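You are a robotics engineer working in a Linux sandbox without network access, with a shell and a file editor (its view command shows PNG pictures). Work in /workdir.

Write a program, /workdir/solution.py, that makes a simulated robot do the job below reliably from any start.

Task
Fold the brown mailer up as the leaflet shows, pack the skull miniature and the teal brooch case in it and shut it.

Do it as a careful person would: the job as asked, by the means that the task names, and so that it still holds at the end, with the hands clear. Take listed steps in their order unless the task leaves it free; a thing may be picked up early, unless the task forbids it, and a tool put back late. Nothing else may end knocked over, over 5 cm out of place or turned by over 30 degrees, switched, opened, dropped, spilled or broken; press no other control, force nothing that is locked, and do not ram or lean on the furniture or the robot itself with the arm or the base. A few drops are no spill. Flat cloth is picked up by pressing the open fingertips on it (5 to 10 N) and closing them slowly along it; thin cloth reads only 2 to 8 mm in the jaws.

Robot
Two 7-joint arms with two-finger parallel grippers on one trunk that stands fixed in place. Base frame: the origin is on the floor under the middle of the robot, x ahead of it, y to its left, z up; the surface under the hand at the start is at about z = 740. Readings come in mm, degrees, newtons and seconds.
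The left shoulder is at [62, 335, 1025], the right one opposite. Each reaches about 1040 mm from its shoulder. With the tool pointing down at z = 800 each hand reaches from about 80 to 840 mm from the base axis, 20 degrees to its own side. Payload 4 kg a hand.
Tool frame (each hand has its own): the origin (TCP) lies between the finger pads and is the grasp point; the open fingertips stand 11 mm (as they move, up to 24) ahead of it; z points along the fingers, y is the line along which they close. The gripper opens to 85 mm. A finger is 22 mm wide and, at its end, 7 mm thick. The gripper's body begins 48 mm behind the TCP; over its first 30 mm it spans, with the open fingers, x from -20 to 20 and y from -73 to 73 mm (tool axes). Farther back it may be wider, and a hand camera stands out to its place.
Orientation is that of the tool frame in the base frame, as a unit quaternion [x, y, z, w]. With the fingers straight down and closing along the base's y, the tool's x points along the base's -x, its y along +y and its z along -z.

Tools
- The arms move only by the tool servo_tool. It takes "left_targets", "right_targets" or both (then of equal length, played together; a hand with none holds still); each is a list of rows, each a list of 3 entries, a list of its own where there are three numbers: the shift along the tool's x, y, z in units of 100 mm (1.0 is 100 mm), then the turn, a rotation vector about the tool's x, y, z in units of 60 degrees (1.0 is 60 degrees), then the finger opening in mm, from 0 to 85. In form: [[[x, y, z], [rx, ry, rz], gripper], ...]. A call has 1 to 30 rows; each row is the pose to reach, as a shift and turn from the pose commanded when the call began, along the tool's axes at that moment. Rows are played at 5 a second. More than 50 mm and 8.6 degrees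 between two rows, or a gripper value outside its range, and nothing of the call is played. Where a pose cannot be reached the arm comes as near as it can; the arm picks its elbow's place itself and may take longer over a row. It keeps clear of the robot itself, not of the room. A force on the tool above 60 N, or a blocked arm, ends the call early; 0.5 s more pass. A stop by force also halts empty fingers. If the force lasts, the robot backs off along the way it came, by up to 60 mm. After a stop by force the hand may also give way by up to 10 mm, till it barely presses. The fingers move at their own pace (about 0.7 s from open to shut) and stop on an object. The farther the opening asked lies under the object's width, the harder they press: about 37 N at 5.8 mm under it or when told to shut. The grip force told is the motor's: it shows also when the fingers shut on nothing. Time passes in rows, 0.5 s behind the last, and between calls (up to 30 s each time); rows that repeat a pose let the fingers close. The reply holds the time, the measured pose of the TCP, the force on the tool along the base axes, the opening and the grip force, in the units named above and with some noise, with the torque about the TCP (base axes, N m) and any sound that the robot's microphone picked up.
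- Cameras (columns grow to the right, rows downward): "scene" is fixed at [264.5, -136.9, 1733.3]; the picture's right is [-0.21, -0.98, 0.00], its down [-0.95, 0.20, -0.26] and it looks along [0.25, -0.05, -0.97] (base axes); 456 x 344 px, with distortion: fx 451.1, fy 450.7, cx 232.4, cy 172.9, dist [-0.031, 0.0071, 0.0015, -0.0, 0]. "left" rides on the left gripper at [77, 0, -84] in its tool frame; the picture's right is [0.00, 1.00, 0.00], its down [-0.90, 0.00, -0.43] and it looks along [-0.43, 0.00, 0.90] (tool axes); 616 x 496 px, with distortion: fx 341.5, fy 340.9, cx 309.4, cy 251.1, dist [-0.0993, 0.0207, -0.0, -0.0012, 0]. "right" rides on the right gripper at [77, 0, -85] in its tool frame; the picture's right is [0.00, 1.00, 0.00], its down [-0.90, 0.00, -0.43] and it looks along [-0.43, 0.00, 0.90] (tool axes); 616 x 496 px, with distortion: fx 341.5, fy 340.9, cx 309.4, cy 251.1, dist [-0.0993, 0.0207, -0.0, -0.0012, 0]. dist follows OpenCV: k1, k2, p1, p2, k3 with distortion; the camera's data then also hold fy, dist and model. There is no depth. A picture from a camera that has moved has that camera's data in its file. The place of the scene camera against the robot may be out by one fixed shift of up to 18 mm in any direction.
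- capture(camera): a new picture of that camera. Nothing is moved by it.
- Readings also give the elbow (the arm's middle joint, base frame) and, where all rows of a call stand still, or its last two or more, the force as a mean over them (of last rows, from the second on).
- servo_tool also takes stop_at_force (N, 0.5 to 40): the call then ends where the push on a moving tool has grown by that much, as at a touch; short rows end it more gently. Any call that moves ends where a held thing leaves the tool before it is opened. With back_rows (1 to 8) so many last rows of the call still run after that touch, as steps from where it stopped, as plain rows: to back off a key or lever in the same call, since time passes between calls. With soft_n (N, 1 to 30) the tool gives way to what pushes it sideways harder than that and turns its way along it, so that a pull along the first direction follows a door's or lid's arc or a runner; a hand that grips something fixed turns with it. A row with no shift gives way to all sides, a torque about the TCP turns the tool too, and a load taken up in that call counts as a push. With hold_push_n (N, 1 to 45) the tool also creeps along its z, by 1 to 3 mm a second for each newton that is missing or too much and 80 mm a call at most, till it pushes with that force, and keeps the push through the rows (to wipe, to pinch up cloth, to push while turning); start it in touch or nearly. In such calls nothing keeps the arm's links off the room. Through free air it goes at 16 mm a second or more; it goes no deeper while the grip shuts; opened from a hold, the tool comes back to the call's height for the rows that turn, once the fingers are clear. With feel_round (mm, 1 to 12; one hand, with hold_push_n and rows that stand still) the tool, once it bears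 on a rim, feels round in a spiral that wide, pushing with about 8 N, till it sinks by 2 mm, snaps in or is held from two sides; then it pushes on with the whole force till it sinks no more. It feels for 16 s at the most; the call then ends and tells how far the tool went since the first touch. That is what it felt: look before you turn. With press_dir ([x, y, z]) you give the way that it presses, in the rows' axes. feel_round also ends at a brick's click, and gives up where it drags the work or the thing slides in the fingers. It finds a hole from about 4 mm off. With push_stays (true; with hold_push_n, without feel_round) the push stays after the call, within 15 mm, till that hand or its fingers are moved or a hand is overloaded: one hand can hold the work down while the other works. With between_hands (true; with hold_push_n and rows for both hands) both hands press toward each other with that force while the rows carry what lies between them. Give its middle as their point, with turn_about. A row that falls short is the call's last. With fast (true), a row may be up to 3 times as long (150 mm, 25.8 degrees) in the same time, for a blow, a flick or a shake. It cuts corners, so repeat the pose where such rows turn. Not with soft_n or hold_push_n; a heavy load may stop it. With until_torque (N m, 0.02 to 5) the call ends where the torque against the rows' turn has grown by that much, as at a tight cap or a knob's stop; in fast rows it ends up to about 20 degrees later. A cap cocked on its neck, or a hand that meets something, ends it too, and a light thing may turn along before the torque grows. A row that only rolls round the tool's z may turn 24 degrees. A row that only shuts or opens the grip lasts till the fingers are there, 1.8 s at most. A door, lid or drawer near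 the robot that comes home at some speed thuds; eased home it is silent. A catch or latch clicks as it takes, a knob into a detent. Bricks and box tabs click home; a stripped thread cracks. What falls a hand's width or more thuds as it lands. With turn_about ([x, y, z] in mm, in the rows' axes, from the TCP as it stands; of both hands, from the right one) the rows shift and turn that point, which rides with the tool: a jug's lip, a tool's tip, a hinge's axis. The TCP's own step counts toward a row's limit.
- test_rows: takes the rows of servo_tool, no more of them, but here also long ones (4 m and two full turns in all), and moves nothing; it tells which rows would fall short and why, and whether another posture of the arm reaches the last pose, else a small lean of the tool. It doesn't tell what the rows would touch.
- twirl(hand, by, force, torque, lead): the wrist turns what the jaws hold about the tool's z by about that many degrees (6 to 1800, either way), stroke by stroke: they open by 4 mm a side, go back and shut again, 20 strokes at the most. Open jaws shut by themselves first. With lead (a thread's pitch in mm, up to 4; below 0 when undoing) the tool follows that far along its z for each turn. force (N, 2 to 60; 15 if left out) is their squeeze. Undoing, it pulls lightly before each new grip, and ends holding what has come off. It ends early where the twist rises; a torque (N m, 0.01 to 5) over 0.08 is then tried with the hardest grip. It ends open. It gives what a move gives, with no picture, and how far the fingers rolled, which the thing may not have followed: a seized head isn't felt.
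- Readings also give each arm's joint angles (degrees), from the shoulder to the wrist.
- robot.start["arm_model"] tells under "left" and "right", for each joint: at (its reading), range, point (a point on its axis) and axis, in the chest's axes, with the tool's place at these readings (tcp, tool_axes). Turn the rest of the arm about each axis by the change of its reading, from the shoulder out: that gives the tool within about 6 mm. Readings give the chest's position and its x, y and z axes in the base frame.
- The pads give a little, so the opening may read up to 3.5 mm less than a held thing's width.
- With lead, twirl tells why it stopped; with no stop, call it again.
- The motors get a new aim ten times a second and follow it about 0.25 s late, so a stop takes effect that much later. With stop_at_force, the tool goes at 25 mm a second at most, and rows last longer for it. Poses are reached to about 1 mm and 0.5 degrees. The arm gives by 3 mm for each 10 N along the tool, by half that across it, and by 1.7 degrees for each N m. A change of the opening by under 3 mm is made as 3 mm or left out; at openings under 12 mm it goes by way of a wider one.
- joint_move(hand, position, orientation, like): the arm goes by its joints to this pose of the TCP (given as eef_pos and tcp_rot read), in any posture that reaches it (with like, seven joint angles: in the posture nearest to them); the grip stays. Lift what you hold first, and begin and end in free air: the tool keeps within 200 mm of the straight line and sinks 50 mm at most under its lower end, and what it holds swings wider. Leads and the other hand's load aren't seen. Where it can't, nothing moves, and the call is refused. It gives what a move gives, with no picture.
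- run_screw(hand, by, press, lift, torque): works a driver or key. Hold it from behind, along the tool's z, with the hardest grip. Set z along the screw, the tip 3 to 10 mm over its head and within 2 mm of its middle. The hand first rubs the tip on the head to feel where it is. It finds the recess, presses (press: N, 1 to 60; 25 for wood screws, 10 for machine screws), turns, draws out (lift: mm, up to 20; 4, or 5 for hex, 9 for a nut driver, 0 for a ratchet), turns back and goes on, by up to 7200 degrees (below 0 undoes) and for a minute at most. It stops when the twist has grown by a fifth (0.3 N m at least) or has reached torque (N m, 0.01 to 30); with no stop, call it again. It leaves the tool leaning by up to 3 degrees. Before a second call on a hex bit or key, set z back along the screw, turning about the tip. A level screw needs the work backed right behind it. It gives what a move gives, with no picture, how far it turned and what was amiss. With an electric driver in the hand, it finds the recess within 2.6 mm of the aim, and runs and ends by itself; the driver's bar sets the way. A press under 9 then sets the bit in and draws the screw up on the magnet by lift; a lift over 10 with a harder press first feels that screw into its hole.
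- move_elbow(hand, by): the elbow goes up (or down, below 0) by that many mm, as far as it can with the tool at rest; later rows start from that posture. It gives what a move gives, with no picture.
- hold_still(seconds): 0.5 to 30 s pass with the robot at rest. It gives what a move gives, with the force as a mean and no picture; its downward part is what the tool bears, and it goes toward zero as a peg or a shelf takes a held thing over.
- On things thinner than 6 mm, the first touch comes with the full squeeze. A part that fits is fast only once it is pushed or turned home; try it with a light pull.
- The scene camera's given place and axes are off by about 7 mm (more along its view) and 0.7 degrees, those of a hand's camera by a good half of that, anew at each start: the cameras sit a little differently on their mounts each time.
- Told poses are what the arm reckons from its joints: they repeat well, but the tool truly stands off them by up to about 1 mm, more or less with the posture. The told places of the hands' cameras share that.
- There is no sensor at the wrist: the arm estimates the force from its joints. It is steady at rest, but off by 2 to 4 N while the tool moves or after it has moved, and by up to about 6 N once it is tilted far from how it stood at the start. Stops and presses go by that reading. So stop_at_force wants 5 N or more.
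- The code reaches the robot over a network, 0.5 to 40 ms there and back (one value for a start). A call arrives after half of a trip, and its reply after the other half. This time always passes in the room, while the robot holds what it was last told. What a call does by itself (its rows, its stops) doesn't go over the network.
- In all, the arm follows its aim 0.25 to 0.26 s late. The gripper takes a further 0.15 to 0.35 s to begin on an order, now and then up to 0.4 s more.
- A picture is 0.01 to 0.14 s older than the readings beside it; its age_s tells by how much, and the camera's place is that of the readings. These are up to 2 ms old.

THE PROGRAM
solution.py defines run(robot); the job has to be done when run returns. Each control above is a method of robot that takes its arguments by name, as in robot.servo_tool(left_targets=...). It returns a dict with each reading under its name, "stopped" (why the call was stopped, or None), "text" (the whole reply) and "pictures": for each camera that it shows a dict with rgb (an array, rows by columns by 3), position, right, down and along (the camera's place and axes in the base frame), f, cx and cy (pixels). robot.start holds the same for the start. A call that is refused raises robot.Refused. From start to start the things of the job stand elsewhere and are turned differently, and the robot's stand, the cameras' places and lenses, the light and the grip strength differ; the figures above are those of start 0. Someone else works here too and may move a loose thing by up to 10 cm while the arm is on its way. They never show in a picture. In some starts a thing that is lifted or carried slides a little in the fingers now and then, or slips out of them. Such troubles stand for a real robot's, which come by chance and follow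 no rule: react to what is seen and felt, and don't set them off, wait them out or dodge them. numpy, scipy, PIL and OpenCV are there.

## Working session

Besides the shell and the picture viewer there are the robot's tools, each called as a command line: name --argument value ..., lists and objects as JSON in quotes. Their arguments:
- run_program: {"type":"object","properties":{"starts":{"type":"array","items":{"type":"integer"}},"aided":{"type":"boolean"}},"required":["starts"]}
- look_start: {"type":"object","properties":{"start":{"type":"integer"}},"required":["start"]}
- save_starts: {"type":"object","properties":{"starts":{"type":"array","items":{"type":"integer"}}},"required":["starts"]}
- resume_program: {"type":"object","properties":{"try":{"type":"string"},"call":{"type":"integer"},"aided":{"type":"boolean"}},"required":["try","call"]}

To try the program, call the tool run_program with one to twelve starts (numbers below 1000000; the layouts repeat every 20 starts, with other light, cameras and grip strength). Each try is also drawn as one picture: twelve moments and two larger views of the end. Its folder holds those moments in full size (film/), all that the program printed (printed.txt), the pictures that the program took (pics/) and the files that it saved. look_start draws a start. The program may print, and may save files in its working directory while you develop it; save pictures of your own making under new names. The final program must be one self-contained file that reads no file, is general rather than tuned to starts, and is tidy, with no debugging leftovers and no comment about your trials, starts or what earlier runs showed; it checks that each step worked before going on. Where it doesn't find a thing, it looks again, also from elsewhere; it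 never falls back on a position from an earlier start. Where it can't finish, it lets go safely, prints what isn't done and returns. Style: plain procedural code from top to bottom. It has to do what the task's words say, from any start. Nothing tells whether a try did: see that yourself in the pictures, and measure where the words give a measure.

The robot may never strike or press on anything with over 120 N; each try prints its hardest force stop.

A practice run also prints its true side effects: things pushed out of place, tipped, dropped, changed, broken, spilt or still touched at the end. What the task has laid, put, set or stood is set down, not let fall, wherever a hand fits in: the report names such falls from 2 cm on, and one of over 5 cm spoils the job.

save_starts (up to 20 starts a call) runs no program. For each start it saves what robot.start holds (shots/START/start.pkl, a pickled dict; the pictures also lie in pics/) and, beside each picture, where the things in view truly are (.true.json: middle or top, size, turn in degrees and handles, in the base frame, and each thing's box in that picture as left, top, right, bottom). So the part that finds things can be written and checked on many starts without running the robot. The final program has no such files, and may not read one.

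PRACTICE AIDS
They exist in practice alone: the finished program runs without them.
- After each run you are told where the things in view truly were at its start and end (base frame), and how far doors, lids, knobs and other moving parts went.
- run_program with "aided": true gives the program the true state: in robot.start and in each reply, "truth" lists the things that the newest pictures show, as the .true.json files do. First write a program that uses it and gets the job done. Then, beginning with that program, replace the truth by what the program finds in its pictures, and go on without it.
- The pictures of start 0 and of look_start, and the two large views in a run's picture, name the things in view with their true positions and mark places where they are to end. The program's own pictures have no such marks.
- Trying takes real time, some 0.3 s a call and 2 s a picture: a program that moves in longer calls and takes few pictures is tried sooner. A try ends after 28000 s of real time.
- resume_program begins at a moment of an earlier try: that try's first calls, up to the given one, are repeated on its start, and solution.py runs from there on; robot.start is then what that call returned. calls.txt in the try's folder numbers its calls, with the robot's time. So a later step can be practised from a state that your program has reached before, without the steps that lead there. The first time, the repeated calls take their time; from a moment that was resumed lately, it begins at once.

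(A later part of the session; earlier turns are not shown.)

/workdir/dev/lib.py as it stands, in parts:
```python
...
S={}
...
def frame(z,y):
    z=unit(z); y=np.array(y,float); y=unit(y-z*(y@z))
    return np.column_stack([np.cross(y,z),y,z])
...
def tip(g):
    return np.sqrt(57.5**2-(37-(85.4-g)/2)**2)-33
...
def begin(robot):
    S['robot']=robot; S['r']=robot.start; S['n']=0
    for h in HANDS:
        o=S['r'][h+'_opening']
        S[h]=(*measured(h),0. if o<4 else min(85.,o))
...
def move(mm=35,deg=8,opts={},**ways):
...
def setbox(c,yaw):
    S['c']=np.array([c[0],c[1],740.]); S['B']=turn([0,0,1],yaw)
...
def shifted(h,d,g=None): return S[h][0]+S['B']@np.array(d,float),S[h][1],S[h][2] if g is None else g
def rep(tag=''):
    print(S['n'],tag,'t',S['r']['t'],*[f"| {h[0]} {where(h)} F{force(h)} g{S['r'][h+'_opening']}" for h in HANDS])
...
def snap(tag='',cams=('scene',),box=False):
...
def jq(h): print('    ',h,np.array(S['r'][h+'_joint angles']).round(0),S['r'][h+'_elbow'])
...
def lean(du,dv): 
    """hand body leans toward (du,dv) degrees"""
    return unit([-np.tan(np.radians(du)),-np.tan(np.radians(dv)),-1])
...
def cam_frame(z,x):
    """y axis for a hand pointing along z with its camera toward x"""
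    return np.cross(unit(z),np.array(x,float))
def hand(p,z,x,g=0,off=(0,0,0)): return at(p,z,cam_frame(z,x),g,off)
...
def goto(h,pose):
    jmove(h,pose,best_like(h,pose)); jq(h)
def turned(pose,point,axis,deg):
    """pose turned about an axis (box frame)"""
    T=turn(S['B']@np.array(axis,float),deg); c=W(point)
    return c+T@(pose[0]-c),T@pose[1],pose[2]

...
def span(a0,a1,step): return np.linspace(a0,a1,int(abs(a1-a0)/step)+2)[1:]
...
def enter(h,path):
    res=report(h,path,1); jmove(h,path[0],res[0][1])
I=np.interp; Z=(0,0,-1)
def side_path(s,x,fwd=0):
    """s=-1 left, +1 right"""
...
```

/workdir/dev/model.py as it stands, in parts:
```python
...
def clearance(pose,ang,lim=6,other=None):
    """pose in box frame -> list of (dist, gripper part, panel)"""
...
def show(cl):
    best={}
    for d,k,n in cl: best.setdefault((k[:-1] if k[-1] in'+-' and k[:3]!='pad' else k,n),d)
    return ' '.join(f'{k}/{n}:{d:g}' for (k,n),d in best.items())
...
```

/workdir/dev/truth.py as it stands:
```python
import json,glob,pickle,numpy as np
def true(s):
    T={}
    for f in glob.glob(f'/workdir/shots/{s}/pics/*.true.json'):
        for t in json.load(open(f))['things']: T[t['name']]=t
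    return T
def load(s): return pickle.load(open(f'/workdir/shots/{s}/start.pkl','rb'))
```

View /workdir/start0/pics/000_left.png

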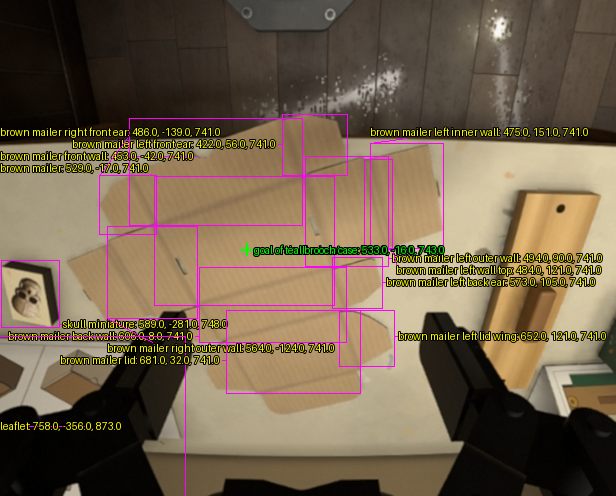

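```bash
cd /workdir; ls view runs/021_start18; python3 -c "
import sys; sys.path.insert(0,'dev')
from truth import *
T=true(0)
for k,v in T.items(): print(k,v)
"; cat runs/020_start18/solution.py; cat runs/021_start18/printed.txt | tail -50
```

```text
runs/021_start18:
calls.txt
film
film.png
pics
printed.txt
s007_scene.png
s009_scene.png
s011_scene.png
s012_right.png
s014_scene.png
s015_right.png
s017_scene.png
s018_right.png
s020_scene.png
s021_right.png
s023_scene.png
s024_right.png
s026_scene.png
s027_right.png
s033_scene.png
s034_right.png
s038_scene.png
s039_right.png
s041_scene.png
s042_right.png
s044_scene.png
s045_right.png
s047_scene.png
s048_right.png
s050_scene.png
s051_right.png
s052_left.png
solution.py

view:
leaf.png
o.png
s.png
scene_0.png
scene_12.png
scene_18.png
scene_6.png
brown mailer {'name': 'brown mailer', 'centre': [529.0, -17.0, 741.0], 'size': [166.0, 103.0, 3.0], 'yaw': -72.0, 'tilt': 0, 'foot_top_z': [740.0, 743.0], 'box': [154, 176, 334, 305]}
skull miniature {'name': 'skull miniature', 'centre': [589.0, -281.0, 748.0], 'size': [50.0, 75.0, 17.0], 'yaw': -102.0, 'tilt': 0, 'foot_top_z': [740.0, 757.0], 'box': [1, 260, 59, 327]}
brown mailer inside {'name': 'brown mailer inside', 'top': [533.0, -16.0, 743.0], 'size': [122.0, 76.0], 'yaw': -72.0}
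teal brooch case {'name': 'teal brooch case', 'centre': [492.0, -378.0, 748.0], 'size': [45.0, 45.0, 17.0], 'yaw': -57.0, 'tilt': 0, 'foot_top_z': [740.0, 757.0]}
brown mailer left front ear {'name': 'brown mailer left front ear', 'centre': [422.0, 56.0, 741.0], 'handles': [[421.0, 73.0, 741.0]], 'moves': 'turns', 'axis': [0.95, 0.31, 0.0], 'pivot': [427.0, 34.0, 741.0], 'now': -0.0, 'shut_open': [90.0, 0.0], 'box': [282, 114, 347, 175]}
brown mailer left outer wall {'name': 'brown mailer left outer wall', 'centre': [494.0, 90.0, 741.0], 'moves': 'turns', 'axis': [0.95, 0.31, 0.0], 'pivot': [503.0, 62.0, 741.0], 'now': -0.0, 'shut_open': [90.0, 0.0], 'box': [305, 156, 388, 266]}
brown mailer left wall top {'name': 'brown mailer left wall top', 'centre': [484.0, 121.0, 741.0], 'moves': 'turns', 'axis': [0.95, 0.31, 0.0], 'pivot': [486.0, 118.0, 741.0], 'now': -0.0, 'shut_open': [90.0, 0.0], 'box': [364, 159, 392, 249]}
brown mailer front wall {'name': 'brown mailer front wall', 'centre': [453.0, -42.0, 741.0], 'moves': 'turns', 'axis': [-0.31, 0.95, 0.0], 'pivot': [480.0, -33.0, 741.0], 'now': 0.0, 'shut_open': [90.0, 0.0], 'box': [129, 118, 302, 225]}
brown mailer left inner wall {'name': 'brown mailer left inner wall', 'centre': [475.0, 151.0, 741.0], 'handles': [[468.0, 171.0, 741.0]], 'moves': 'turns', 'axis': [0.95, 0.31, 0.0], 'pivot': [483.0, 124.0, 741.0], 'now': -0.0, 'shut_open': [90.0, 0.0], 'box': [370, 143, 443, 248]}
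brown mailer left back ear {'name': 'brown mailer left back ear', 'centre': [573.0, 105.0, 741.0], 'handles': [[564.0, 120.0, 741.0]], 'moves': 'turns', 'axis': [0.95, 0.31, 0.0], 'pivot': [582.0, 84.0, 741.0], 'now': 0.0, 'shut_open': [90.0, 0.0], 'box': [332, 257, 382, 308]}
brown mailer back wall {'name': 'brown mailer back wall', 'centre': [606.0, 8.0, 741.0], 'moves': 'turns', 'axis': [0.31, -0.95, 0.0], 'pivot': [578.0, -1.0, 741.0], 'now': -0.0, 'shut_open': [90.0, 0.0], 'box': [199, 267, 346, 342]}
leaflet {'name': 'leaflet', 'centre': [758.0, -356.0, 873.0], 'size': [420.0, 193.0, 265.0], 'yaw': -90.0, 'tilt': 0, 'foot_top_z': [740.0, 1005.0], 'box': [-13, 336, 185, 516]}
brown mailer right front ear {'name': 'brown mailer right front ear', 'centre': [486.0, -139.0, 741.0], 'handles': [[494.0, -154.0, 741.0]], 'moves': 'turns', 'axis': [-0.95, -0.31, 0.0], 'pivot': [477.0, -118.0, 741.0], 'now': -0.0, 'shut_open': [90.0, 0.0], 'box': [99, 175, 156, 234]}
brown mailer right outer wall {'name': 'brown mailer right outer wall', 'centre': [564.0, -124.0, 741.0], 'moves': 'turns', 'axis': [-0.95, -0.31, 0.0], 'pivot': [555.0, -96.0, 741.0], 'now': -0.0, 'shut_open': [90.0, 0.0], 'box': [107, 226, 197, 318]}
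brown mailer left lid wing {'name': 'brown mailer left lid wing', 'centre': [652.0, 121.0, 741.0], 'handles': [[656.0, 143.0, 741.0]], 'moves': 'turns', 'axis': [0.95, 0.31, 0.0], 'pivot': [657.0, 100.0, 741.0], 'now': 0.0, 'shut_open': [90.0, 0.0], 'box': [339, 310, 394, 366]}
brown mailer lid {'name': 'brown mailer lid', 'centre': [681.0, 32.0, 741.0], 'moves': 'turns', 'axis': [0.31, -0.95, 0.0], 'pivot': [633.0, 17.0, 741.0], 'now': -0.0, 'shut_open': [90.0, 0.0], 'box': [226, 310, 360, 393]}
import sys; sys.path.insert(0,'/workdir/dev')
from lib import *
def run(robot):
    begin(robot); setbox([468,48],-90); Y=(-1,0,0)
    move(right=[at((200,-60,120),g=0)])
    z=lean(-6,20)
    goto('left',hand((-40,85,100),z,V))
    press('left',(-40,82,4),z=z,y=cam_frame(z,V),g=40,n=20); rep('pressed'); jq('left')
    def arc(a,r,hv,u=50):
        z=lean(np.interp(a,[0,70],[10,15]),np.interp(a,[20,80],[-48,-5])); a=np.radians(a)
        return corner(np.array([u,hv,1.4])+r*np.array([0,-np.cos(a),np.sin(a)])+1.4*np.array([0,-np.sin(a),-np.cos(a)]),z,Y,0,-1,0)
    move(right=[arc(30,110,-51.5),arc(-15,80,-51.5),arc(-22,48,-51.5)]); jq('right'); rep('under'); snap()
    a0=-6
    for a1 in (10,40,75,105):
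        move(mm=14,right=[arc(a,146,51.5) for a in np.linspace(a0,a1,int((a1-a0)/5)+2)[1:]]); rep(f'arc {a1}'); a0=a1; snap(cams=('scene','right'))
    move(mm=25,right=[arc(a,146,51.5) for a in np.linspace(105,35,9)]+[arc(35,200,51.5),at((200,-100,150),g=0)]); rep('back'); snap(cams=('scene','right'))
    move(left=[shifted('left',(0,10,40))]); snap(cams=('scene','right'))
    Z=(0,0,-1)
    move(left=[hand((-30,50,110),Z,V,50)]+[hand((-30,51.5-40*np.cos(a)+8,10+40*np.sin(a)),Z,V,50) for a in np.radians([75,60,45,30,15])]); snap(cams=('scene','right'))
    press('left',(-30,22,0),z=Z,y=cam_frame(Z,V),g=50,n=20); rep('pressed'); snap(cams=('scene','right'))
     right [  25.   33.    2.   98.   -1.   48. -110.] [270.0, -236.9, 1377.9]
4 held t 74.2 | l [-37.8  20.7   1.6] F[-1.3 -2.6 20. ] g52.1 | r [174.6   0.3   2.4] F[ 1.8 -3.3 16.8] g61.3
   ! 5 ['stopped in row 3 (left hand): the held thing left the tool; the commanded pose is now the measured one']
     left [-26.  59. -20.  78. -35.  60.  33.] [379.3, 493.9, 1245.0]
7 SNAP  ([474.0, 37.0, 742.0], -87.0, 0) BW=41 LBE=1 LLW=1
8 under t 80.1 | l [-93.8 169.7  38.9] F[-2.  -1.4  0.9] g0.0 | r [173.6   0.4   2.4] F[ 1.6 -3.8 16.6] g61.3
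9 SNAP  ([474.0, 37.0, 742.0], -87.0, 0) BW=41 LBE=1 LLW=1
10 arc 70 t 82.9 | l [-94.5 103.1 107. ] F[ 0.8  0.5 -0.2] g0.0 | r [173.6   0.5   2.4] F[ 1.7 -3.6 16.8] g61.3
12 SNAP  ([474.0, 37.0, 743.0], -87.0, 1) BW=71 LBE=1 LLW=4 L=2
13 arc 105 t 85.1 | l [-94.7  35.6 110.9] F[ 1.1  0.7 -0.6] g0.0 | r [173.4   0.7   2.4] F[ 1.3 -3.4 17. ] g61.3
15 SNAP  ([474.0, 37.0, 742.0], -87.0, 1) LBE=1 LLW=6 L=4 RFE=1 ROW=1
16 arc 130 t 88.1 | l [-9.1 34.6 40.5] F[-3.   0.5  5.8] g0.0 | r [173.4   0.8   2.4] F[ 1.4 -3.2 16.5] g61.3
18 SNAP  ([474.0, 37.0, 741.0], -87.0, 0) BW=127 LLW=2 L=1 RFE=1
19 arc 150 t 89.7 | l [-8.7 27.6 32.7] F[-0.9  5.1 12.7] g0.0 | r [173.4   0.8   2.4] F[ 1.5 -3.  16.4] g61.3
21 SNAP  ([474.0, 37.0, 741.0], -87.0, 0) BW=139 FW=1 LBE=-4 LLW=2 L=1 RBE=-4 RFE=1
22 arc 163 t 91.0 | l [-8.5 25.3 29.9] F[-4.7  4.5 21.9] g0.0 | r [173.4   0.8   2.3] F[ 1.6 -2.8 16.2] g60.8
24 SNAP  ([474.0, 37.0, 741.0], -87.0, 0) BW=144 FW=1 LBE=-13 LLW=1 L=1 RBE=-13 RFE=1
     left [ 31.  42.   4.  96. -16.  38. -19.] [305.1, 187.0, 1335.2]
25 back t 96.0 | l [-189.7  129.9  130. ] F[ 1.1 -2.3  1.7] g0.0 | r [173.3   0.9   2.4] F[ 1.7 -2.8 16.5] g61.3
27 SNAP  ([473.0, 38.0, 742.0], -87.0, 0) BW=75 FW=1 LBE=-3 LLW=1 RBE=-3 RFE=1
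     left [ 28.  31.  10. 104. -28.  40. -91.] [256.8, 233.0, 1384.0]
31 held t 105.7 | l [-49.8  22.6   5. ] F[-3.5 -5.7 15.9] g0.0 | r [173.3   0.9   2.3] F[ 1.3 -2.5 15.9] g60.8
34 SNAP  ([474.0, 38.0, 741.0], -87.0, 0) BW=71 FW=1 LBE=-3 LLW=1
     right [ 75.  32.  -4. 142. 113.  37. -10.] [122.9, -117.9, 1383.0]
37 arc 90 t 119.1 | l [-46.3  27.8   5. ] F[ 1.   2.4 16.2] g0.0 | r [ 45.8 -64.6  46.6] F[ 0.7 -3.7  0.6] g0.0
39 SNAP  ([488.0, 33.0, 741.0], -79.0, 0) BW=70 FW=70 LBE=-3 LLW=1 LOW=1 RFE=1
40 arc 150 t 121.5 | l [-46.4  27.8   5. ] F[ 0.9  2.6 16.5] g0.0 | r [ 43.6 -24.4  28.5] F[-1.5 -2.1  3.5] g0.0
42 SNAP  ([488.0, 33.0, 741.0], -79.0, 0) BW=70 FW=126 LBE=-3 LLW=1 LOW=1 RFE=1
43 arc 163 t 122.5 | l [-46.4  27.8   5. ] F[ 1.   2.7 16. ] g0.0 | r [ 43.6 -19.9  22.8] F[ 0.7 -4.3 11.1] g0.0
45 SNAP  ([488.0, 33.0, 741.0], -79.0, 0) BW=70 FW=138 LBE=-3 LFE=-6 LLW=1 RBE=-3 RFE=-6
48 SNAP  ([488.0, 33.0, 741.0], -78.0, 0) BW=70 FW=69 LBE=-3 LFE=-1 LLW=1 RBE=-3 RFE=-1
52 SNAP  ([487.0, 34.0, 741.0], -78.0, 0) FW=69 LBE=-3 LFE=-1 LLW=1 RFE=-1
```

View /workdir/view/leaf.png

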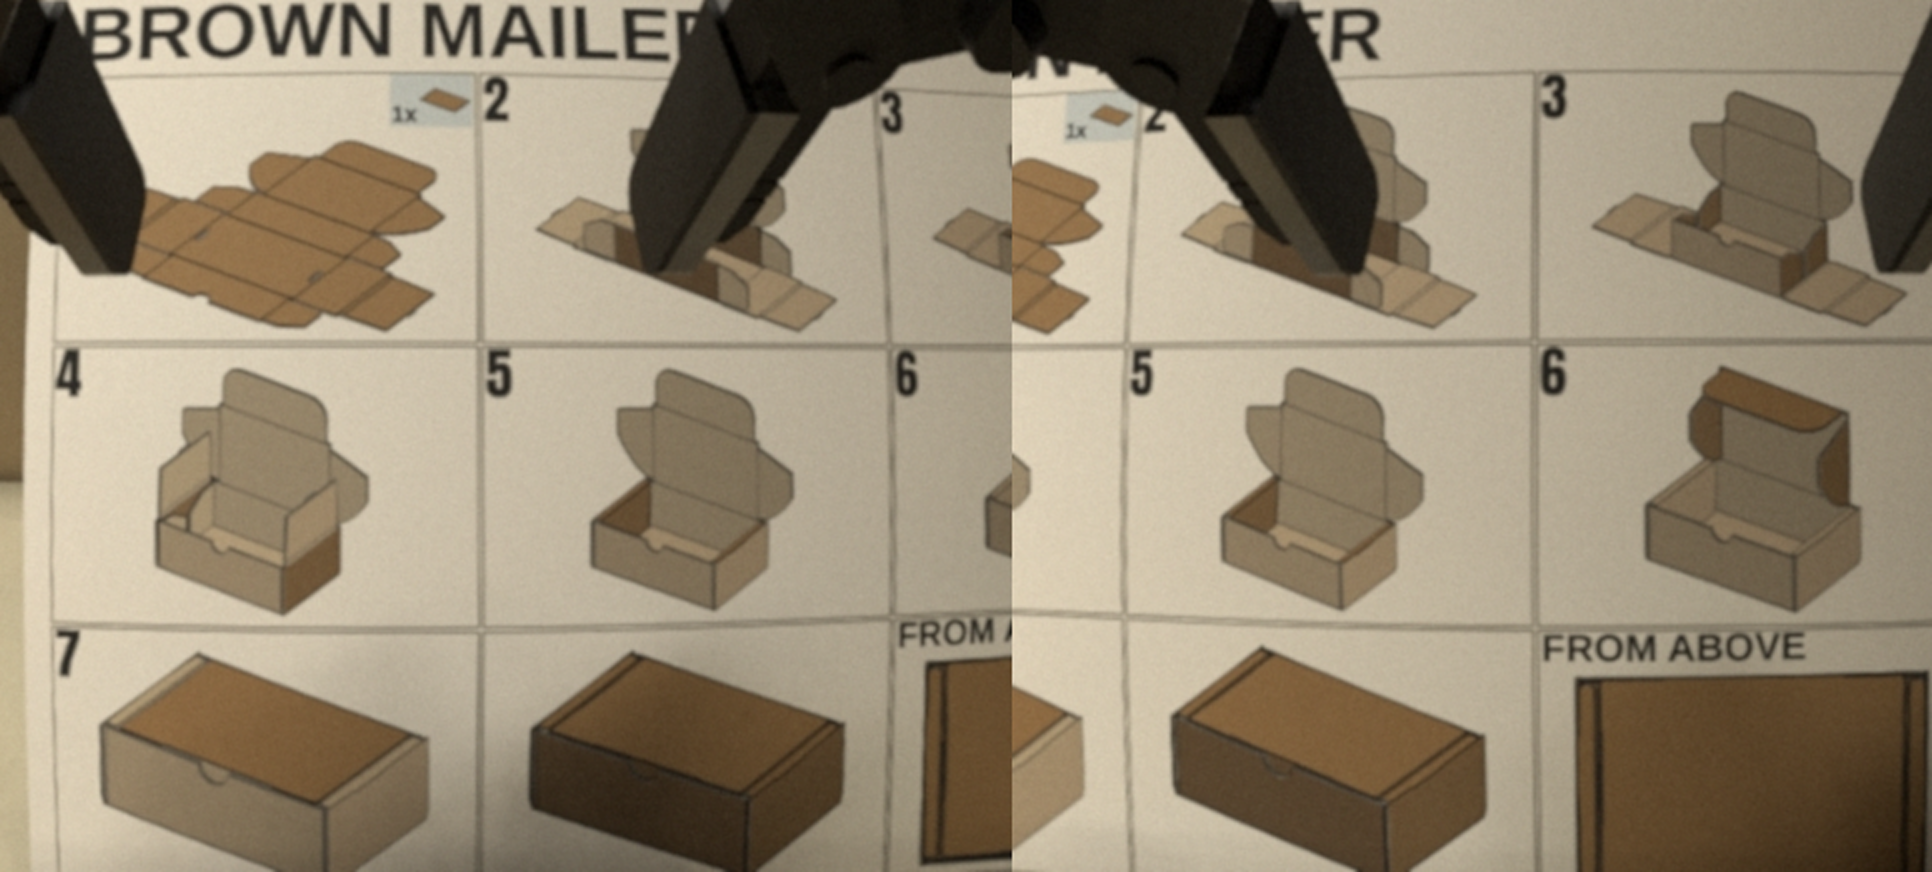

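View /workdir/runs/021_start18/film.png

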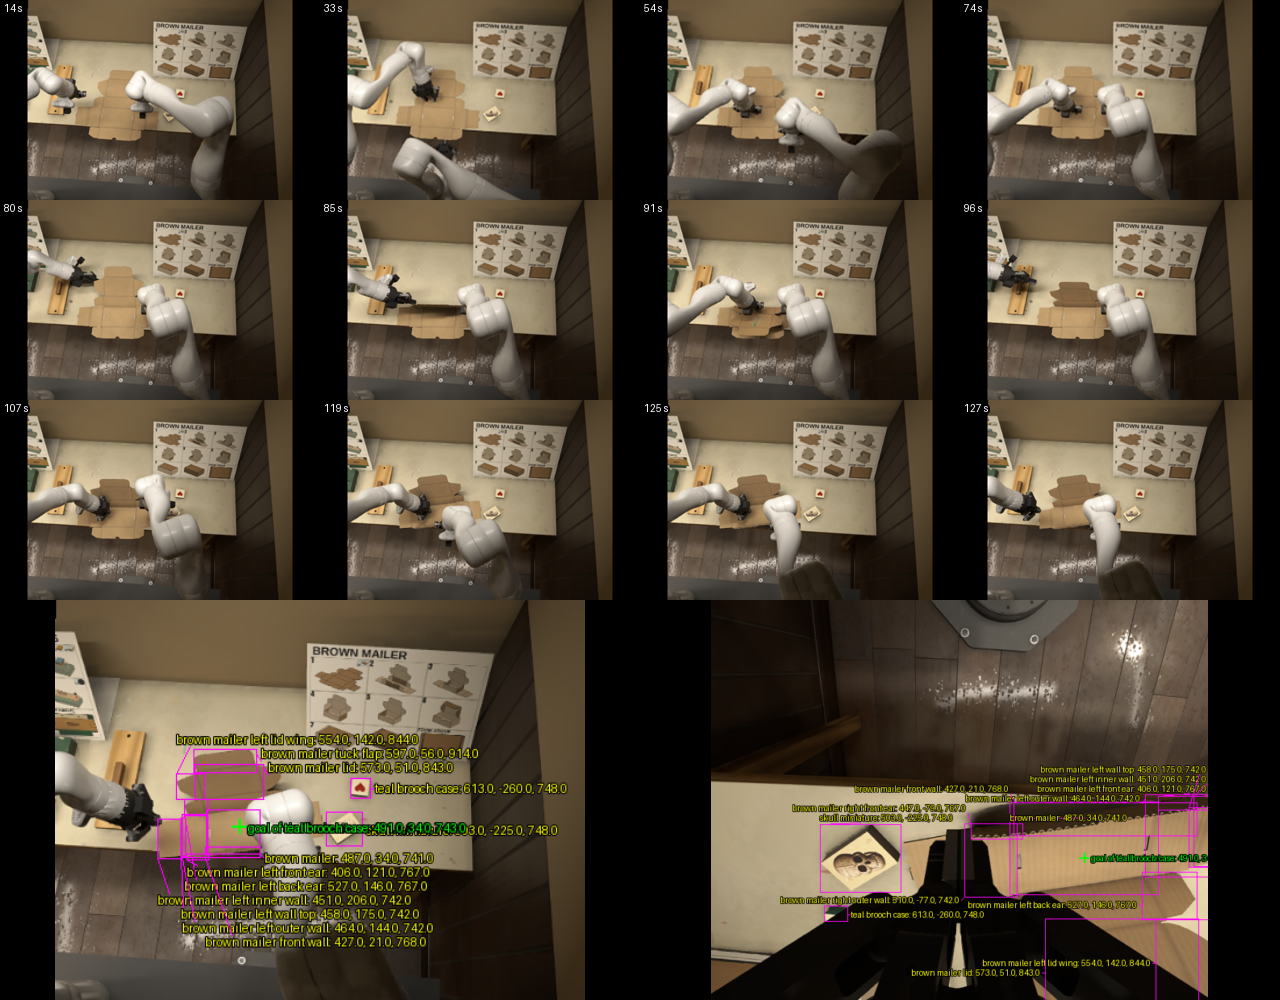

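```bash
cd /workdir; cat >> dev/lib.py <<'E'
def touch(p,m,z,x,g=0):
    """pose whose closed tip lies against the plane through p, on the side that m points to"""
    R=frame(z,cam_frame(z,x)); k=R.T@m
    return hand(np.array(p,float)+m*(11*abs(k[0])+(7+g/2)*abs(k[1])),z,x,g)
def ear_pt(s,w,a,b,h,r):
    a,b=np.radians([a,b]); er=np.array([0,w*np.cos(a),np.sin(a)]); n=np.array([0,-w*np.sin(a),np.cos(a)])
    d=s*U*np.cos(b)+n*np.sin(b); m=s*U*np.sin(b)-n*np.cos(b)
    return np.array([s*80,w*51.5,1.4])+er*h+d*r+m*1.4,m
E
cat > dev/t3.py <<'E'
import sys; sys.path.insert(0,'/workdir/dev')
from lib import *
import model
setbox([0,0],0); S['c'][2]=0
hold=hand((45,-51.5,22),Z,U,3)
for name,x in (('cam-V',-V),):
  for w,a in ((-1,90),(1,75)):
    for b in (-15,0,30,60,90,120,150,172):
        du=I(b,[0,60,120],[42,42,25]) if w>0 else 25
        dv=I(b,[60,150],[0,-12]) if w>0 else I(b,[60,150],[0,12])
        p,m=ear_pt(-1,w,a,b,16,32)
        P=touch(p,m,lean(-du,dv),x)
        ang=dict(FW=90,BW=75); ang['LFE' if w<0 else 'LBE']=max(b,0)
        if w>0: ang['LFE']=88
        print(name,w,b,model.show(model.clearance(P,ang,8,hold)))
E
python3 dev/t3.py
```

```text
cam-V -1 -15 
cam-V -1 0 fol/LFE:-1 pad+/LFE:0 pad-/LFE:0
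cam-V -1 30 pad-/LFE:-0.2 fol/LFE:0.2 pad+/LFE:3.2
cam-V -1 60 pad-/LFE:-0.4 fol/LFE:1.3 pad+/LFE:5.5
cam-V -1 90 pad-/LFE:-0.5 fol/LFE:2.1 pad+/LFE:6.3
cam-V -1 120 pad-/LFE:-0.4 fol/LFE:1.7 pad+/LFE:5.5
cam-V -1 150 pad-/LFE:-0.2 fol/LFE:1.2 pad+/LFE:3.2 link/LFE:7.7
cam-V -1 172 pad-/LFE:-0.1 fol/LFE:0.4 pad+/LFE:0.9 link/LFE:2.4 link/FW:3.9 pad+/FW:5 pad-/FW:5 fol/FW:5.1
cam-V 1 -15 fol/LBE:-1.3 link/LLW:-1 pad-/LBE:0.5 pad+/LBE:2.5 link/LBE:6.7 pad+/table:6.7
cam-V 1 0 pad-/LBE:-1.4 fol/LBE:-1.2 pad+/LBE:-1.2 link/LLW:2 pad+/LOW:7.5
cam-V 1 30 pad-/LBE:-0.3 fol/LBE:-0.2 pad+/LBE:3.7
cam-V 1 60 pad-/LBE:-0.4 fol/LBE:2.1 pad+/LBE:5.1
cam-V 1 90 pad-/LBE:-0.4 fol/LBE:2.9 pad+/LBE:5.8
cam-V 1 120 pad-/LBE:-0.4 fol/LBE:2.5 pad+/LBE:5.1
cam-V 1 150 pad-/LBE:-0.2 fol/LBE:2.5 pad+/LBE:2.5
cam-V 1 172 pad-/LBE:-0 pad+/LBE:0.1 fol/LBE:1.9 pad+/BW:3.4 pad-/BW:4.2 fol/BW:5
```

```bash
cd /workdir; cat >> dev/lib.py <<'E'
def ear_path(s,w,a,top=172):
    P=[]
    for b in np.r_[-28,span(-28,top,10)]:
        du=I(b,[0,50,120],[50,42,25]) if w>0 else I(b,[0,60],[35,25])
        dv=I(b,[60,150],[0,-12*w])
        p,m=ear_pt(s,w,a,b,I(b,[0,60],[20,16]),I(b,[0,60],[36,32]))
        P.append(touch(p,m,lean(s*du,dv),-V))
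    return P
def off(P,d,g=None): return P[0]+S['B']@np.array(d,float),P[1],P[2] if g is None else g
def setg(P,g):
    return P[0]+P[1][:,2]*(tip(P[2])-tip(g)),P[1],g
E
cat > solution.py <<'E'
import sys; sys.path.insert(0,'/workdir/dev')
from lib import *
def run(robot):
    begin(robot); setbox([487,34],-78)
    goto('right',hand((45,-58,100),Z,U,50))
    move(right=[hand((45,-58,22),Z,U,50)]); move(mm=6,right=[hand((45,-51.5,24),Z,U,0)]*4); rep('pinch'); snap(cams=('scene','right'))
    move(right=[shifted('right',(0,0,3))]); setbox([510,60],-90)
    move(right=[hand((45,-51.5,27),Z,U,0),hand((45,-51.5,24),Z,U,0)]); rep('placed'); snap(cams=('scene','right'))
    F=ear_path(-1,-1,90); B=ear_path(-1,1,72)
    enter('left',[off(F[0],(-20,0,90))]+F+[off(F[-1],(0,20,70)),off(B[0],(-60,0,40))]+B); jq('left')
    move(left=[F[0]]); 
    move(mm=10,left=F[:12]); rep('ear'); snap(cams=('scene','left'))
    move(mm=10,left=F[12:]); rep('ear'); snap(cams=('scene','left'))
    move(left=[off(F[-1],(0,25,0)),off(F[-1],(0,30,70))]); snap(cams=('scene','left'))
    move(left=[off(B[0],(-70,-50,70)),off(B[0],(-50,0,20)),B[0]]); rep('behind'); snap(cams=('scene','left'))
    move(mm=10,left=B[:7]); rep('ear'); snap(cams=('scene','left'))
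    move(mm=10,left=B[7:12]); rep('ear'); snap(cams=('scene','left'))
    move(mm=10,left=B[12:]); rep('ear'); snap(cams=('scene','left'))
    move(left=[off(B[-1],(0,-25,0)),off(B[-1],(0,-30,70)),off(B[-1],(-100,-30,120))]); snap(cams=('scene','left','right'))
E
```

```text
(no output)
```

resume_program --try "021_start18" --call 93 --aided true

```text
start 18: the program ran to its end; ended at 174 s after 36 calls; force stops 0; side effects: art mailer front is still touched; picture: runs/022_start18/film.png
truly, at the start (base frame, mm): brown mailer middle [589.0, 18.0, 741.0], turned -86.0 degrees; skull miniature middle [520.0, -220.0, 748.0], turned -165.0 degrees; brown mailer inside top [593.0, 19.0, 743.0], turned -86.0 degrees; teal brooch case middle [613.0, -260.0, 748.0], turned 87.0 degrees; brown mailer right inner wall middle [600.0, -158.0, 741.0], turned to -0.0 degrees (shut 90.0, open 0.0); brown mailer right front ear middle [517.0, -89.0, 741.0], turned to -0.0 degrees (shut 90.0, open 0.0); brown mailer left front ear middle [504.0, 116.0, 741.0], turned to -0.0 degrees (shut 90.0, open 0.0); brown mailer right wall top middle [598.0, -126.0, 741.0], turned to -0.0 degrees (shut 90.0, open 0.0); brown mailer front wall middle [509.0, 13.0, 741.0], turned to 0.0 degrees (shut 90.0, open 0.0); brown mailer right outer wall middle [596.0, -94.0, 741.0], turned to -0.0 degrees (shut 90.0, open 0.0); brown mailer left outer wall middle [583.0, 131.0, 741.0], turned to -0.0 degrees (shut 90.0, open 0.0); brown mailer left wall top middle [581.0, 163.0, 741.0], turned to -0.0 degrees (shut 90.0, open 0.0); brown mailer left inner wall middle [579.0, 194.0, 741.0], turned to -0.0 degrees (shut 90.0, open 0.0); leaflet middle [802.0, -325.0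, 873.0], turned -90.0 degrees; brown mailer left back ear middle [662.0, 125.0, 741.0], turned to 0.0 degrees (shut 90.0, open 0.0); brown mailer right back ear middle [675.0, -79.0, 741.0], turned to 0.0 degrees (shut 90.0, open 0.0)
truly, at the end (base frame, mm): brown mailer middle [512.0, 60.0, 742.0], turned -90.0 degrees; skull miniature middle [503.0, -225.0, 748.0], turned -142.0 degrees; brown mailer inside top [516.0, 60.0, 743.0], turned -90.0 degrees; teal brooch case middle [613.0, -260.0, 748.0], turned 87.0 degrees; brown mailer front wall middle [460.0, 60.0, 770.0], turned to 89.7 degrees (shut 90.0, open 0.0); brown mailer right front ear middle [460.0, -42.0, 769.0], turned to -0.7 degrees (shut 90.0, open 0.0); brown mailer right outer wall middle [512.0, -52.0, 742.0], turned to 0.1 degrees (shut 90.0, open 0.0); brown mailer right wall top middle [512.0, -85.0, 742.0], turned to -0.4 degrees (shut 90.0, open 0.0); brown mailer back wall middle [576.0, 60.0, 768.0], turned to 63.4 degrees (shut 90.0, open 0.0); brown mailer left front ear middle [482.0, 141.0, 769.0], turned to 87.7 degrees (shut 90.0, open 0.0); brown mailer left lid wing middle [611.0, 153.0, 838.0], turned to 0.9 degrees (shut 90.0, open 0.0); brown mailer right back ear middle [576.0, -42.0, 766.0], turned to -2.7 degrees (shut 90.0, open 0.0); brown mailer right inner wall middle [512.0, -116.0, 742.0], turned to 0.4 degrees (shut 90.0, open 0.0); brown mailer left back ear middle [555.0, 143.0, 776.0], turned to 82.2 degrees (shut 90.0, open 0.0); brown mailer left wall top middle [511.0, 205.0, 742.0], turned to -0.0 degrees (shut 90.0, open 0.0); brown mailer left inner wall middle [511.0, 237.0, 742.0], turned to 0.0 degrees (shut 90.0, open 0.0)
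truly, parts that move: brown mailer right inner wall turns from 90 (shut) to 0 (open) degrees: -0 at the start, -0 to 0.5 on the way, 0.4 at the end; brown mailer right front ear turns from 90 (shut) to 0 (open) degrees: -0 at the start, -5.6 to 1 on the way, -0.7 at the end; brown mailer left front ear turns from 90 (shut) to 0 (open) degrees: -0 at the start, -5.6 to 171.8 on the way, 87.7 at the end; brown mailer right wall top turns from 90 (shut) to 0 (open) degrees: -0 at the start, -0.4 to -0 on the way, -0.4 at the end; brown mailer front wall turns from 90 (shut) to 0 (open) degrees: 0 at the start, 0 to 138.1 on the way, 89.7 at the end; brown mailer right outer wall turns from 90 (shut) to 0 (open) degrees: -0 at the start, -0.1 to 0.6 on the way, 0.1 at the end; brown mailer left outer wall turns from 90 (shut) to 0 (open) degrees: -0 at the start, -0 to 0.9 on the way, 0.1 at the end; brown mailer left wall top turns from 90 (shut) to 0 (open) degrees: -0 at the start, -0 to -0 on the way, -0 at the end
     right [  40.   35.    1.   94.   -0.   51. -117.] [251.0, -178.9, 1367.8]
3 pinch t 141.0 | l [-156.5   -4.9  155.3] F[-1.3  1.5 -0.1] g0.0 | r [ 44.6 -49.3  27.5] F[-0.7  0.6  5.5] g2.7
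5 SNAP  ([490.0, 34.0, 742.0], -78.0, 0) BW=68 FW=90 LFE=-1 LLW=1 RBE=-3 RFE=-1
7 placed t 143.1 | l [-126.2  -60.5  155.3] F[-1.7  1.2 -0.1] g0.0 | r [ 45.5 -51.6  27.5] F[ 1.8 -1.3  6.6] g2.7
9 SNAP  ([510.0, 59.0, 741.0], -90.0, 0) BW=68 FW=90 LFE=-1 LLW=1 RBE=-3 RFE=-1
  left 23 q0 [ -7.  29.  -0. 119. 131. -49.  46.] q1 [ 10.  41.   1. 110. 118. -26.  45.] mar 24.0 j 4 elbow y 260.0 432.0 z 1229.0
     left [ -7.  29.  -0. 118. 131. -49.  46.] [263.9, 362.1, 1391.9]
12 ear t 157.4 | l [-97.6 -22.4  17.8] F[-1.4 -2.3 -1.4] g0.0 | r [ 44.6 -50.1  27.4] F[1.5 0.4 6.9] g3.2
14 SNAP  ([512.0, 59.0, 741.0], -90.0, 0) BW=68 FW=90 LBE=-3 LFE=75 LLW=1 RBE=-3 RFE=-1
15 ear t 160.1 | l [-49.8 -33.9  17.5] F[-1.  -0.1 -1.5] g0.0 | r [ 44.8 -50.6  27.5] F[2.9 0.2 7.7] g2.7
17 SNAP  ([511.0, 60.0, 741.0], -90.0, 0) BW=68 FW=90 LBE=-3 LFE=172 LLW=1 RBE=-3 RFE=-1
20 SNAP  ([511.0, 60.0, 742.0], -90.0, 0) BW=68 FW=90 LBE=-3 LFE=88 LLW=1 RBE=-3 RFE=-1
21 behind t 164.9 | l [-107.1   83.3   12.2] F[-0.9 -3.2  0.3] g0.0 | r [ 44.4 -50.2  27.5] F[-0.3 -0.2  7.3] g2.7
23 SNAP  ([512.0, 60.0, 742.0], -90.0, 0) BW=68 FW=90 LBE=-3 LFE=88 LLW=1 RBE=-3 RFE=-1
24 ear t 166.9 | l [-116.8   52.9   20.2] F[-1.8  0.7 -1.7] g0.0 | r [ 44.3 -50.5  27.3] F[ 1.  -0.5  8. ] g3.2
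26 SNAP  ([511.0, 61.0, 742.0], -89.0, 0) BW=79 FW=90 LBE=23 LFE=88 LLW=1 RBE=-3 RFE=-1
27 ear t 168.6 | l [-97.9  29.1  25.4] F[-2.3 -0.7 -1.3] g0.0 | r [ 44.3 -50.3  27.5] F[-0.7 -0.1  8. ] g2.7
29 SNAP  ([511.0, 60.0, 742.0], -90.0, 0) BW=79 FW=90 LBE=73 LFE=88 LLW=1 RBE=-3 RFE=-1
30 ear t 171.2 | l [-49.3  41.5  21.5] F[-0.2 -2.4  1. ] g0.0 | r [ 44.2 -50.   27.4] F[-0.8  0.3  8.3] g3.2
32 SNAP  ([512.0, 60.0, 742.0], -90.0, 0) BW=64 FW=90 LBE=163 LFE=88 LLW=1 RFE=-1
36 SNAP  ([512.0, 60.0, 742.0], -90.0, 0) BW=63 FW=90 LBE=82 LFE=88 LLW=1 RBE=-3 RFE=-1
```

```bash
cd /workdir; tail -3 runs/022_start18/calls.txt; cat > solution.py <<'E'
import sys; sys.path.insert(0,'/workdir/dev')
from lib import *
def run(robot):
    begin(robot); setbox([512,60],-90); S['right']=hand((44,-51,24),Z,U,0)
    A,B,C=side_path(-1,-V)
    out=off(A[0],(-45,0,4))
    enter('left',[off(out,(0,0,80)),out]+A+B+C); jq('left')
    H=S['right']
    move(left=[out],right=[off(turned(H,(205,0,0),V,6),(0,0,-1))]); snap(cams=('scene','left'))
    move(mm=15,left=[A[0]]); rep('under')
    move(mm=8,right=[H]); rep('down'); snap(cams=('scene','left'))
    move(mm=12,left=A[:9]); rep('A'); snap(cams=('scene','left'))
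    move(mm=12,left=A[9:]); rep('A'); snap(cams=('scene','left'))
    move(mm=8,left=B[:7]); rep('B'); snap(cams=('scene','left'))
    move(mm=8,left=B[7:]); rep('B'); snap(cams=('scene','left'))
    move(mm=8,left=C[:5]); rep('C'); snap(cams=('scene','left'))
    move(mm=8,left=C[5:9]); rep('C'); snap(cams=('scene','left'))
    move(mm=8,left=C[9:]+C[-1:]*2); rep('C'); snap(cams=('scene','left','right'))
E
```

```text
127 173.6 s capture
128 173.6 s capture
129 173.7 s capture
```

resume_program --try "022_start18" --call 129 --aided true

```text
start 18: the program ran to its end; ended at 191 s after 30 calls; force stops 0; side effects: none; picture: runs/023_start18/film.png
truly, at the start (base frame, mm): brown mailer middle [589.0, 18.0, 741.0], turned -86.0 degrees; skull miniature middle [520.0, -220.0, 748.0], turned -165.0 degrees; brown mailer inside top [593.0, 19.0, 743.0], turned -86.0 degrees; teal brooch case middle [613.0, -260.0, 748.0], turned 87.0 degrees; brown mailer right inner wall middle [600.0, -158.0, 741.0], turned to -0.0 degrees (shut 90.0, open 0.0); brown mailer right front ear middle [517.0, -89.0, 741.0], turned to -0.0 degrees (shut 90.0, open 0.0); brown mailer left front ear middle [504.0, 116.0, 741.0], turned to -0.0 degrees (shut 90.0, open 0.0); brown mailer right wall top middle [598.0, -126.0, 741.0], turned to -0.0 degrees (shut 90.0, open 0.0); brown mailer front wall middle [509.0, 13.0, 741.0], turned to 0.0 degrees (shut 90.0, open 0.0); brown mailer right outer wall middle [596.0, -94.0, 741.0], turned to -0.0 degrees (shut 90.0, open 0.0); brown mailer left outer wall middle [583.0, 131.0, 741.0], turned to -0.0 degrees (shut 90.0, open 0.0); brown mailer left wall top middle [581.0, 163.0, 741.0], turned to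 -0.0 degrees (shut 90.0, open 0.0); brown mailer left inner wall middle [579.0, 194.0, 741.0], turned to -0.0 degrees (shut 90.0, open 0.0); leaflet middle [802.0, -325.0, 873.0], turned -90.0 degrees; brown mailer left back ear middle [662.0, 125.0, 741.0], turned to 0.0 degrees (shut 90.0, open 0.0); brown mailer right back ear middle [675.0, -79.0, 741.0], turned to 0.0 degrees (shut 90.0, open 0.0)
truly, at the end (base frame, mm): brown mailer middle [460.0, -27.0, 751.0], turned -77.0 degrees; skull miniature middle [502.0, -270.0, 748.0], turned -123.0 degrees; brown mailer inside top [464.0, -26.0, 752.0], turned -77.0 degrees; teal brooch case middle [613.0, -260.0, 748.0], turned 87.0 degrees; brown mailer left back ear middle [504.0, 88.0, 762.0], turned to -3.3 degrees (shut 90.0, open 0.0); brown mailer left lid wing middle [554.0, 90.0, 826.0], turned to -0.5 degrees (shut 90.0, open 0.0); brown mailer back wall middle [527.0, -12.0, 765.0], turned to 61.5 degrees (shut 90.0, open 0.0); brown mailer left outer wall middle [435.0, 82.0, 751.0], turned to 1.2 degrees (shut 90.0, open 0.0); brown mailer front wall middle [398.0, -41.0, 786.0], turned to 53.6 degrees (shut 90.0, open 0.0); brown mailer left wall top middle [427.0, 114.0, 752.0], turned to 0.1 degrees (shut 90.0, open 0.0); brown mailer left front ear middle [375.0, 58.0, 785.0], turned to -0.7 degrees (shut 90.0, open 0.0); brown mailer left inner wall middle [421.0, 145.0, 753.0], turned to 0.0 degrees (shut 90.0, open 0.0); brown mailer lid middle [575.0, -1.0, 826.0], turned to 0.4 degrees (shut 90.0, open 0.0); brown mailer right back ear middle [550.0, -112.0, 763.0], turned to -2.7 degrees (shut 90.0, open 0.0); brown mailer right outer wall middle [485.0, -137.0, 752.0], turned to 1.2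 degrees (shut 90.0, open 0.0); brown mailer right lid wing middle [596.0, -91.0, 826.0], turned to -0.5 degrees (shut 90.0, open 0.0)
truly, parts that move: brown mailer right inner wall turns from 90 (shut) to 0 (open) degrees: -0 at the start, -0 to 0.4 on the way, 0.4 at the end; brown mailer right front ear turns from 90 (shut) to 0 (open) degrees: -0 at the start, -0.7 to -0 on the way, -0.7 at the end; brown mailer left front ear turns from 90 (shut) to 0 (open) degrees: -0 at the start, -0.7 to -0 on the way, -0.7 at the end; brown mailer right wall top turns from 90 (shut) to 0 (open) degrees: -0 at the start, -0.4 to -0 on the way, -0.4 at the end; brown mailer front wall turns from 90 (shut) to 0 (open) degrees: 0 at the start, 0 to 69.2 on the way, 53.6 at the end; brown mailer right outer wall turns from 90 (shut) to 0 (open) degrees: -0 at the start, -0 to 1.2 on the way, 1.2 at the end; brown mailer left outer wall turns from 90 (shut) to 0 (open) degrees: -0 at the start, -0 to 1.2 on the way, 1.2 at the end; brown mailer left wall top turns from 90 (shut) to 0 (open) degrees: -0 at the start, -0 to 0.1 on the way, 0.1 at the end
  left 23 q0 [-13.  49.  20.  96. 124. -80.  63.] q1 [ 44.  46.  35.  98. 146. -47.   6.] mar 29.0 j 5 elbow y 119.0 423.0 z 1248.0
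     left [-14.  48.  18.  96. 125. -79.  62.] [365.0, 412.0, 1303.1]
4 SNAP  ([468.0, -21.0, 741.0], -81.0, 0) BW=68 FW=54 LFE=-1 L=1 RBE=-3 RFE=-1
5 under t 176.2 | l [-190.3   -0.1   10.9] F[-0.4 -4.9 -0.1] g0.0 | r [ 48.6 -53.4  39.6] F[-1.1  0.4 -0.8] g0.0
6 down t 177.3 | l [-190.8    0.    11.1] F[-0.5 -5.  -0.1] g0.0 | r [ 44.9 -53.3  24.5] F[-0.5  1.1  1.1] g0.0
8 SNAP  ([468.0, -21.0, 741.0], -81.0, 0) BW=68 FW=54 LFE=-1 L=1 RBE=-3 RFE=-1
9 A t 179.7 | l [-163.8   -0.3   66.9] F[-0.  -3.1 -1. ] g0.0 | r [ 44.9 -53.3  24.4] F[-0.1  0.9  0.7] g0.0
11 SNAP  ([468.0, -21.0, 741.0], -81.0, 0) BW=68 FW=54 LFE=-1 L=1 RBE=-3 RFE=-1
12 A t 182.2 | l [-95.1   0.7 101.7] F[ 0.1 -0.5  0.7] g0.0 | r [ 45.  -53.3  24.5] F[0.4 0.5 0.7] g0.0
14 SNAP  ([468.0, -21.0, 741.0], -81.0, 0) BW=68 FW=54 LFE=-1 L=1 RBE=-3 RFE=-1
15 B t 184.2 | l [-75.7   0.7  84.7] F[-1.7 -2.7 -0.3] g37.3 | r [ 44.9 -53.4  24.4] F[0.1 0.5 0.6] g0.0
17 SNAP  ([468.0, -21.0, 741.0], -81.0, 0) BW=68 FW=54 LFE=-1 L=1 RBE=-3 RFE=-1
18 B t 186.0 | l [-76.1   0.5  58.5] F[-0.2 -0.9  0.9] g62.4 | r [ 45.  -53.4  24.4] F[0.3 0.5 0.6] g0.0
20 SNAP  ([468.0, -21.0, 741.0], -81.0, 0) BW=68 FW=54 LFE=-1 L=1 RBE=-3
21 C t 187.9 | l [-69.2  -0.1  38.4] F[-1.6 -0.4  0.5] g48.3 | r [ 45.  -53.4  24.5] F[0.4 0.5 0.6] g0.0
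23 SNAP  ([461.0, -26.0, 756.0], -77.0, 16) BW=64 FW=54 LBE=-3 LFE=-1 LOW=1 RBE=-3
24 C t 189.3 | l [-72.    0.   26.2] F[-1.1 -1.8  1.1] g29.7 | r [ 44.9 -53.3  24.6] F[0.3 0.5 0.7] g0.0
26 SNAP  ([463.0, -27.0, 762.0], -77.0, 24) BW=62 FW=54 LBE=-4 LFE=-1 LOW=1 RBE=-3
27 C t 191.1 | l [-79.4  -0.2  21. ] F[ 0.8 -0.5  1.4] g10.0 | r [ 44.9 -53.3  24.5] F[0.3 0.6 0.6] g0.0
30 SNAP  ([460.0, -27.0, 751.0], -77.0, 10) BW=62 FW=54 LBE=-3 LFE=-1 LOW=1 RBE=-3 ROW=1
```

View /workdir/runs/023_start18/film.png

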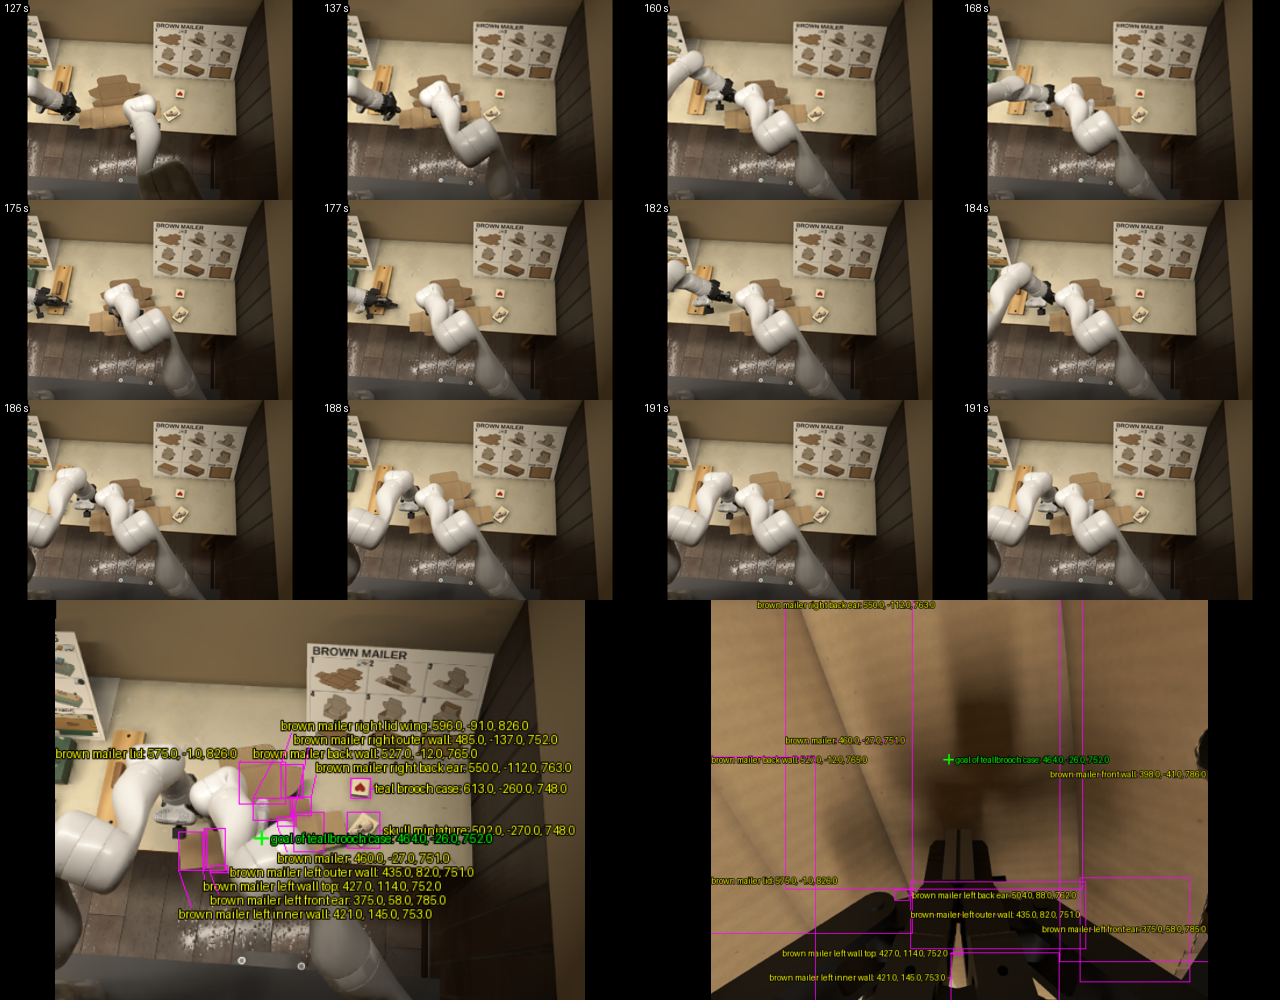

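```bash
cd /workdir; diff <(head -129 runs/023_start18/calls.txt | cut -c1-200) <(cut -c1-200 runs/022_start18/calls.txt) | head -30; sed -n '1,100p' runs/022_start18/calls.txt | cut -c1-60 | grep -v capture | tr '\n' ';'
```

```text
94,129c94,129
< 94 136.9 s joint_move
< 95 138.1 s servo_tool
< 96 139.6 s servo_tool
< 97 139.6 s capture
< 98 139.7 s capture
< 99 140.4 s servo_tool
< 100 141.6 s servo_tool
< 101 141.6 s capture
< 102 141.7 s capture
< 103 150.7 s joint_move
< 104 151.8 s servo_tool
< 105 154.8 s servo_tool
< 106 154.8 s capture
< 107 154.8 s capture
< 108 157.4 s servo_tool
< 109 157.4 s capture
< 110 157.5 s capture
< 111 159.6 s servo_tool
< 112 159.6 s capture
< 113 159.7 s capture
< 114 162.2 s servo_tool
< 115 162.2 s capture
< 116 162.3 s capture
< 117 164.2 s servo_tool
< 118 164.2 s capture
< 119 164.3 s capture
< 120 165.8 s servo_tool
< 121 165.9 s capture
< 122 165.9 s capture
1 3.1 s servo_tool;2 5.2 s servo_tool;3 7.4 s servo_tool;4 8.9 s servo_tool;6 12.9 s servo_tool;7 14.2 s servo_tool;9 15.8 s servo_tool;10 24.9 s joint_move;11 26.1 s servo_tool;12 27.8 s servo_tool;13 29.5 s servo_tool;14 33.4 s servo_tool;16 34.8 s servo_tool;19 36.9 s servo_tool;22 39.5 s servo_tool;25 41.5 s servo_tool;28 47.8 s servo_tool;31 48.9 s servo_tool;34 51.3 s servo_tool;37 52.4 s servo_tool;38 54.1 s servo_tool;39 56.3 s servo_tool;42 69.0 s joint_move;43 70.2 s servo_tool;44 72.0 s servo_tool;45 74.2 s servo_tool;46 75.6 s servo_tool;47 78.9 s servo_tool;49 80.1 s servo_tool;51 82.9 s servo_tool;54 85.1 s servo_tool;57 88.1 s servo_tool;60 89.7 s servo_tool;63 91.0 s servo_tool;66 96.0 s servo_tool;69 100.8 s servo_tool;70 102.7 s servo_tool;71 104.2 s servo_tool;72 105.7 s servo_tool;73 107.0 s servo_tool;76 113.8 s joint_move;77 115.2 s servo_tool;78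 119.1 s servo_tool;81 121.5 s servo_tool;84 122.5 s servo_tool;87 125.2 s servo_tool;90 127.3 s servo_tool;94 138.2 s joint_move;95 139.4 s servo_tool;96 141.0 s servo_tool;99 142.0 s servo_tool;100 143.1 s servo_tool;
```

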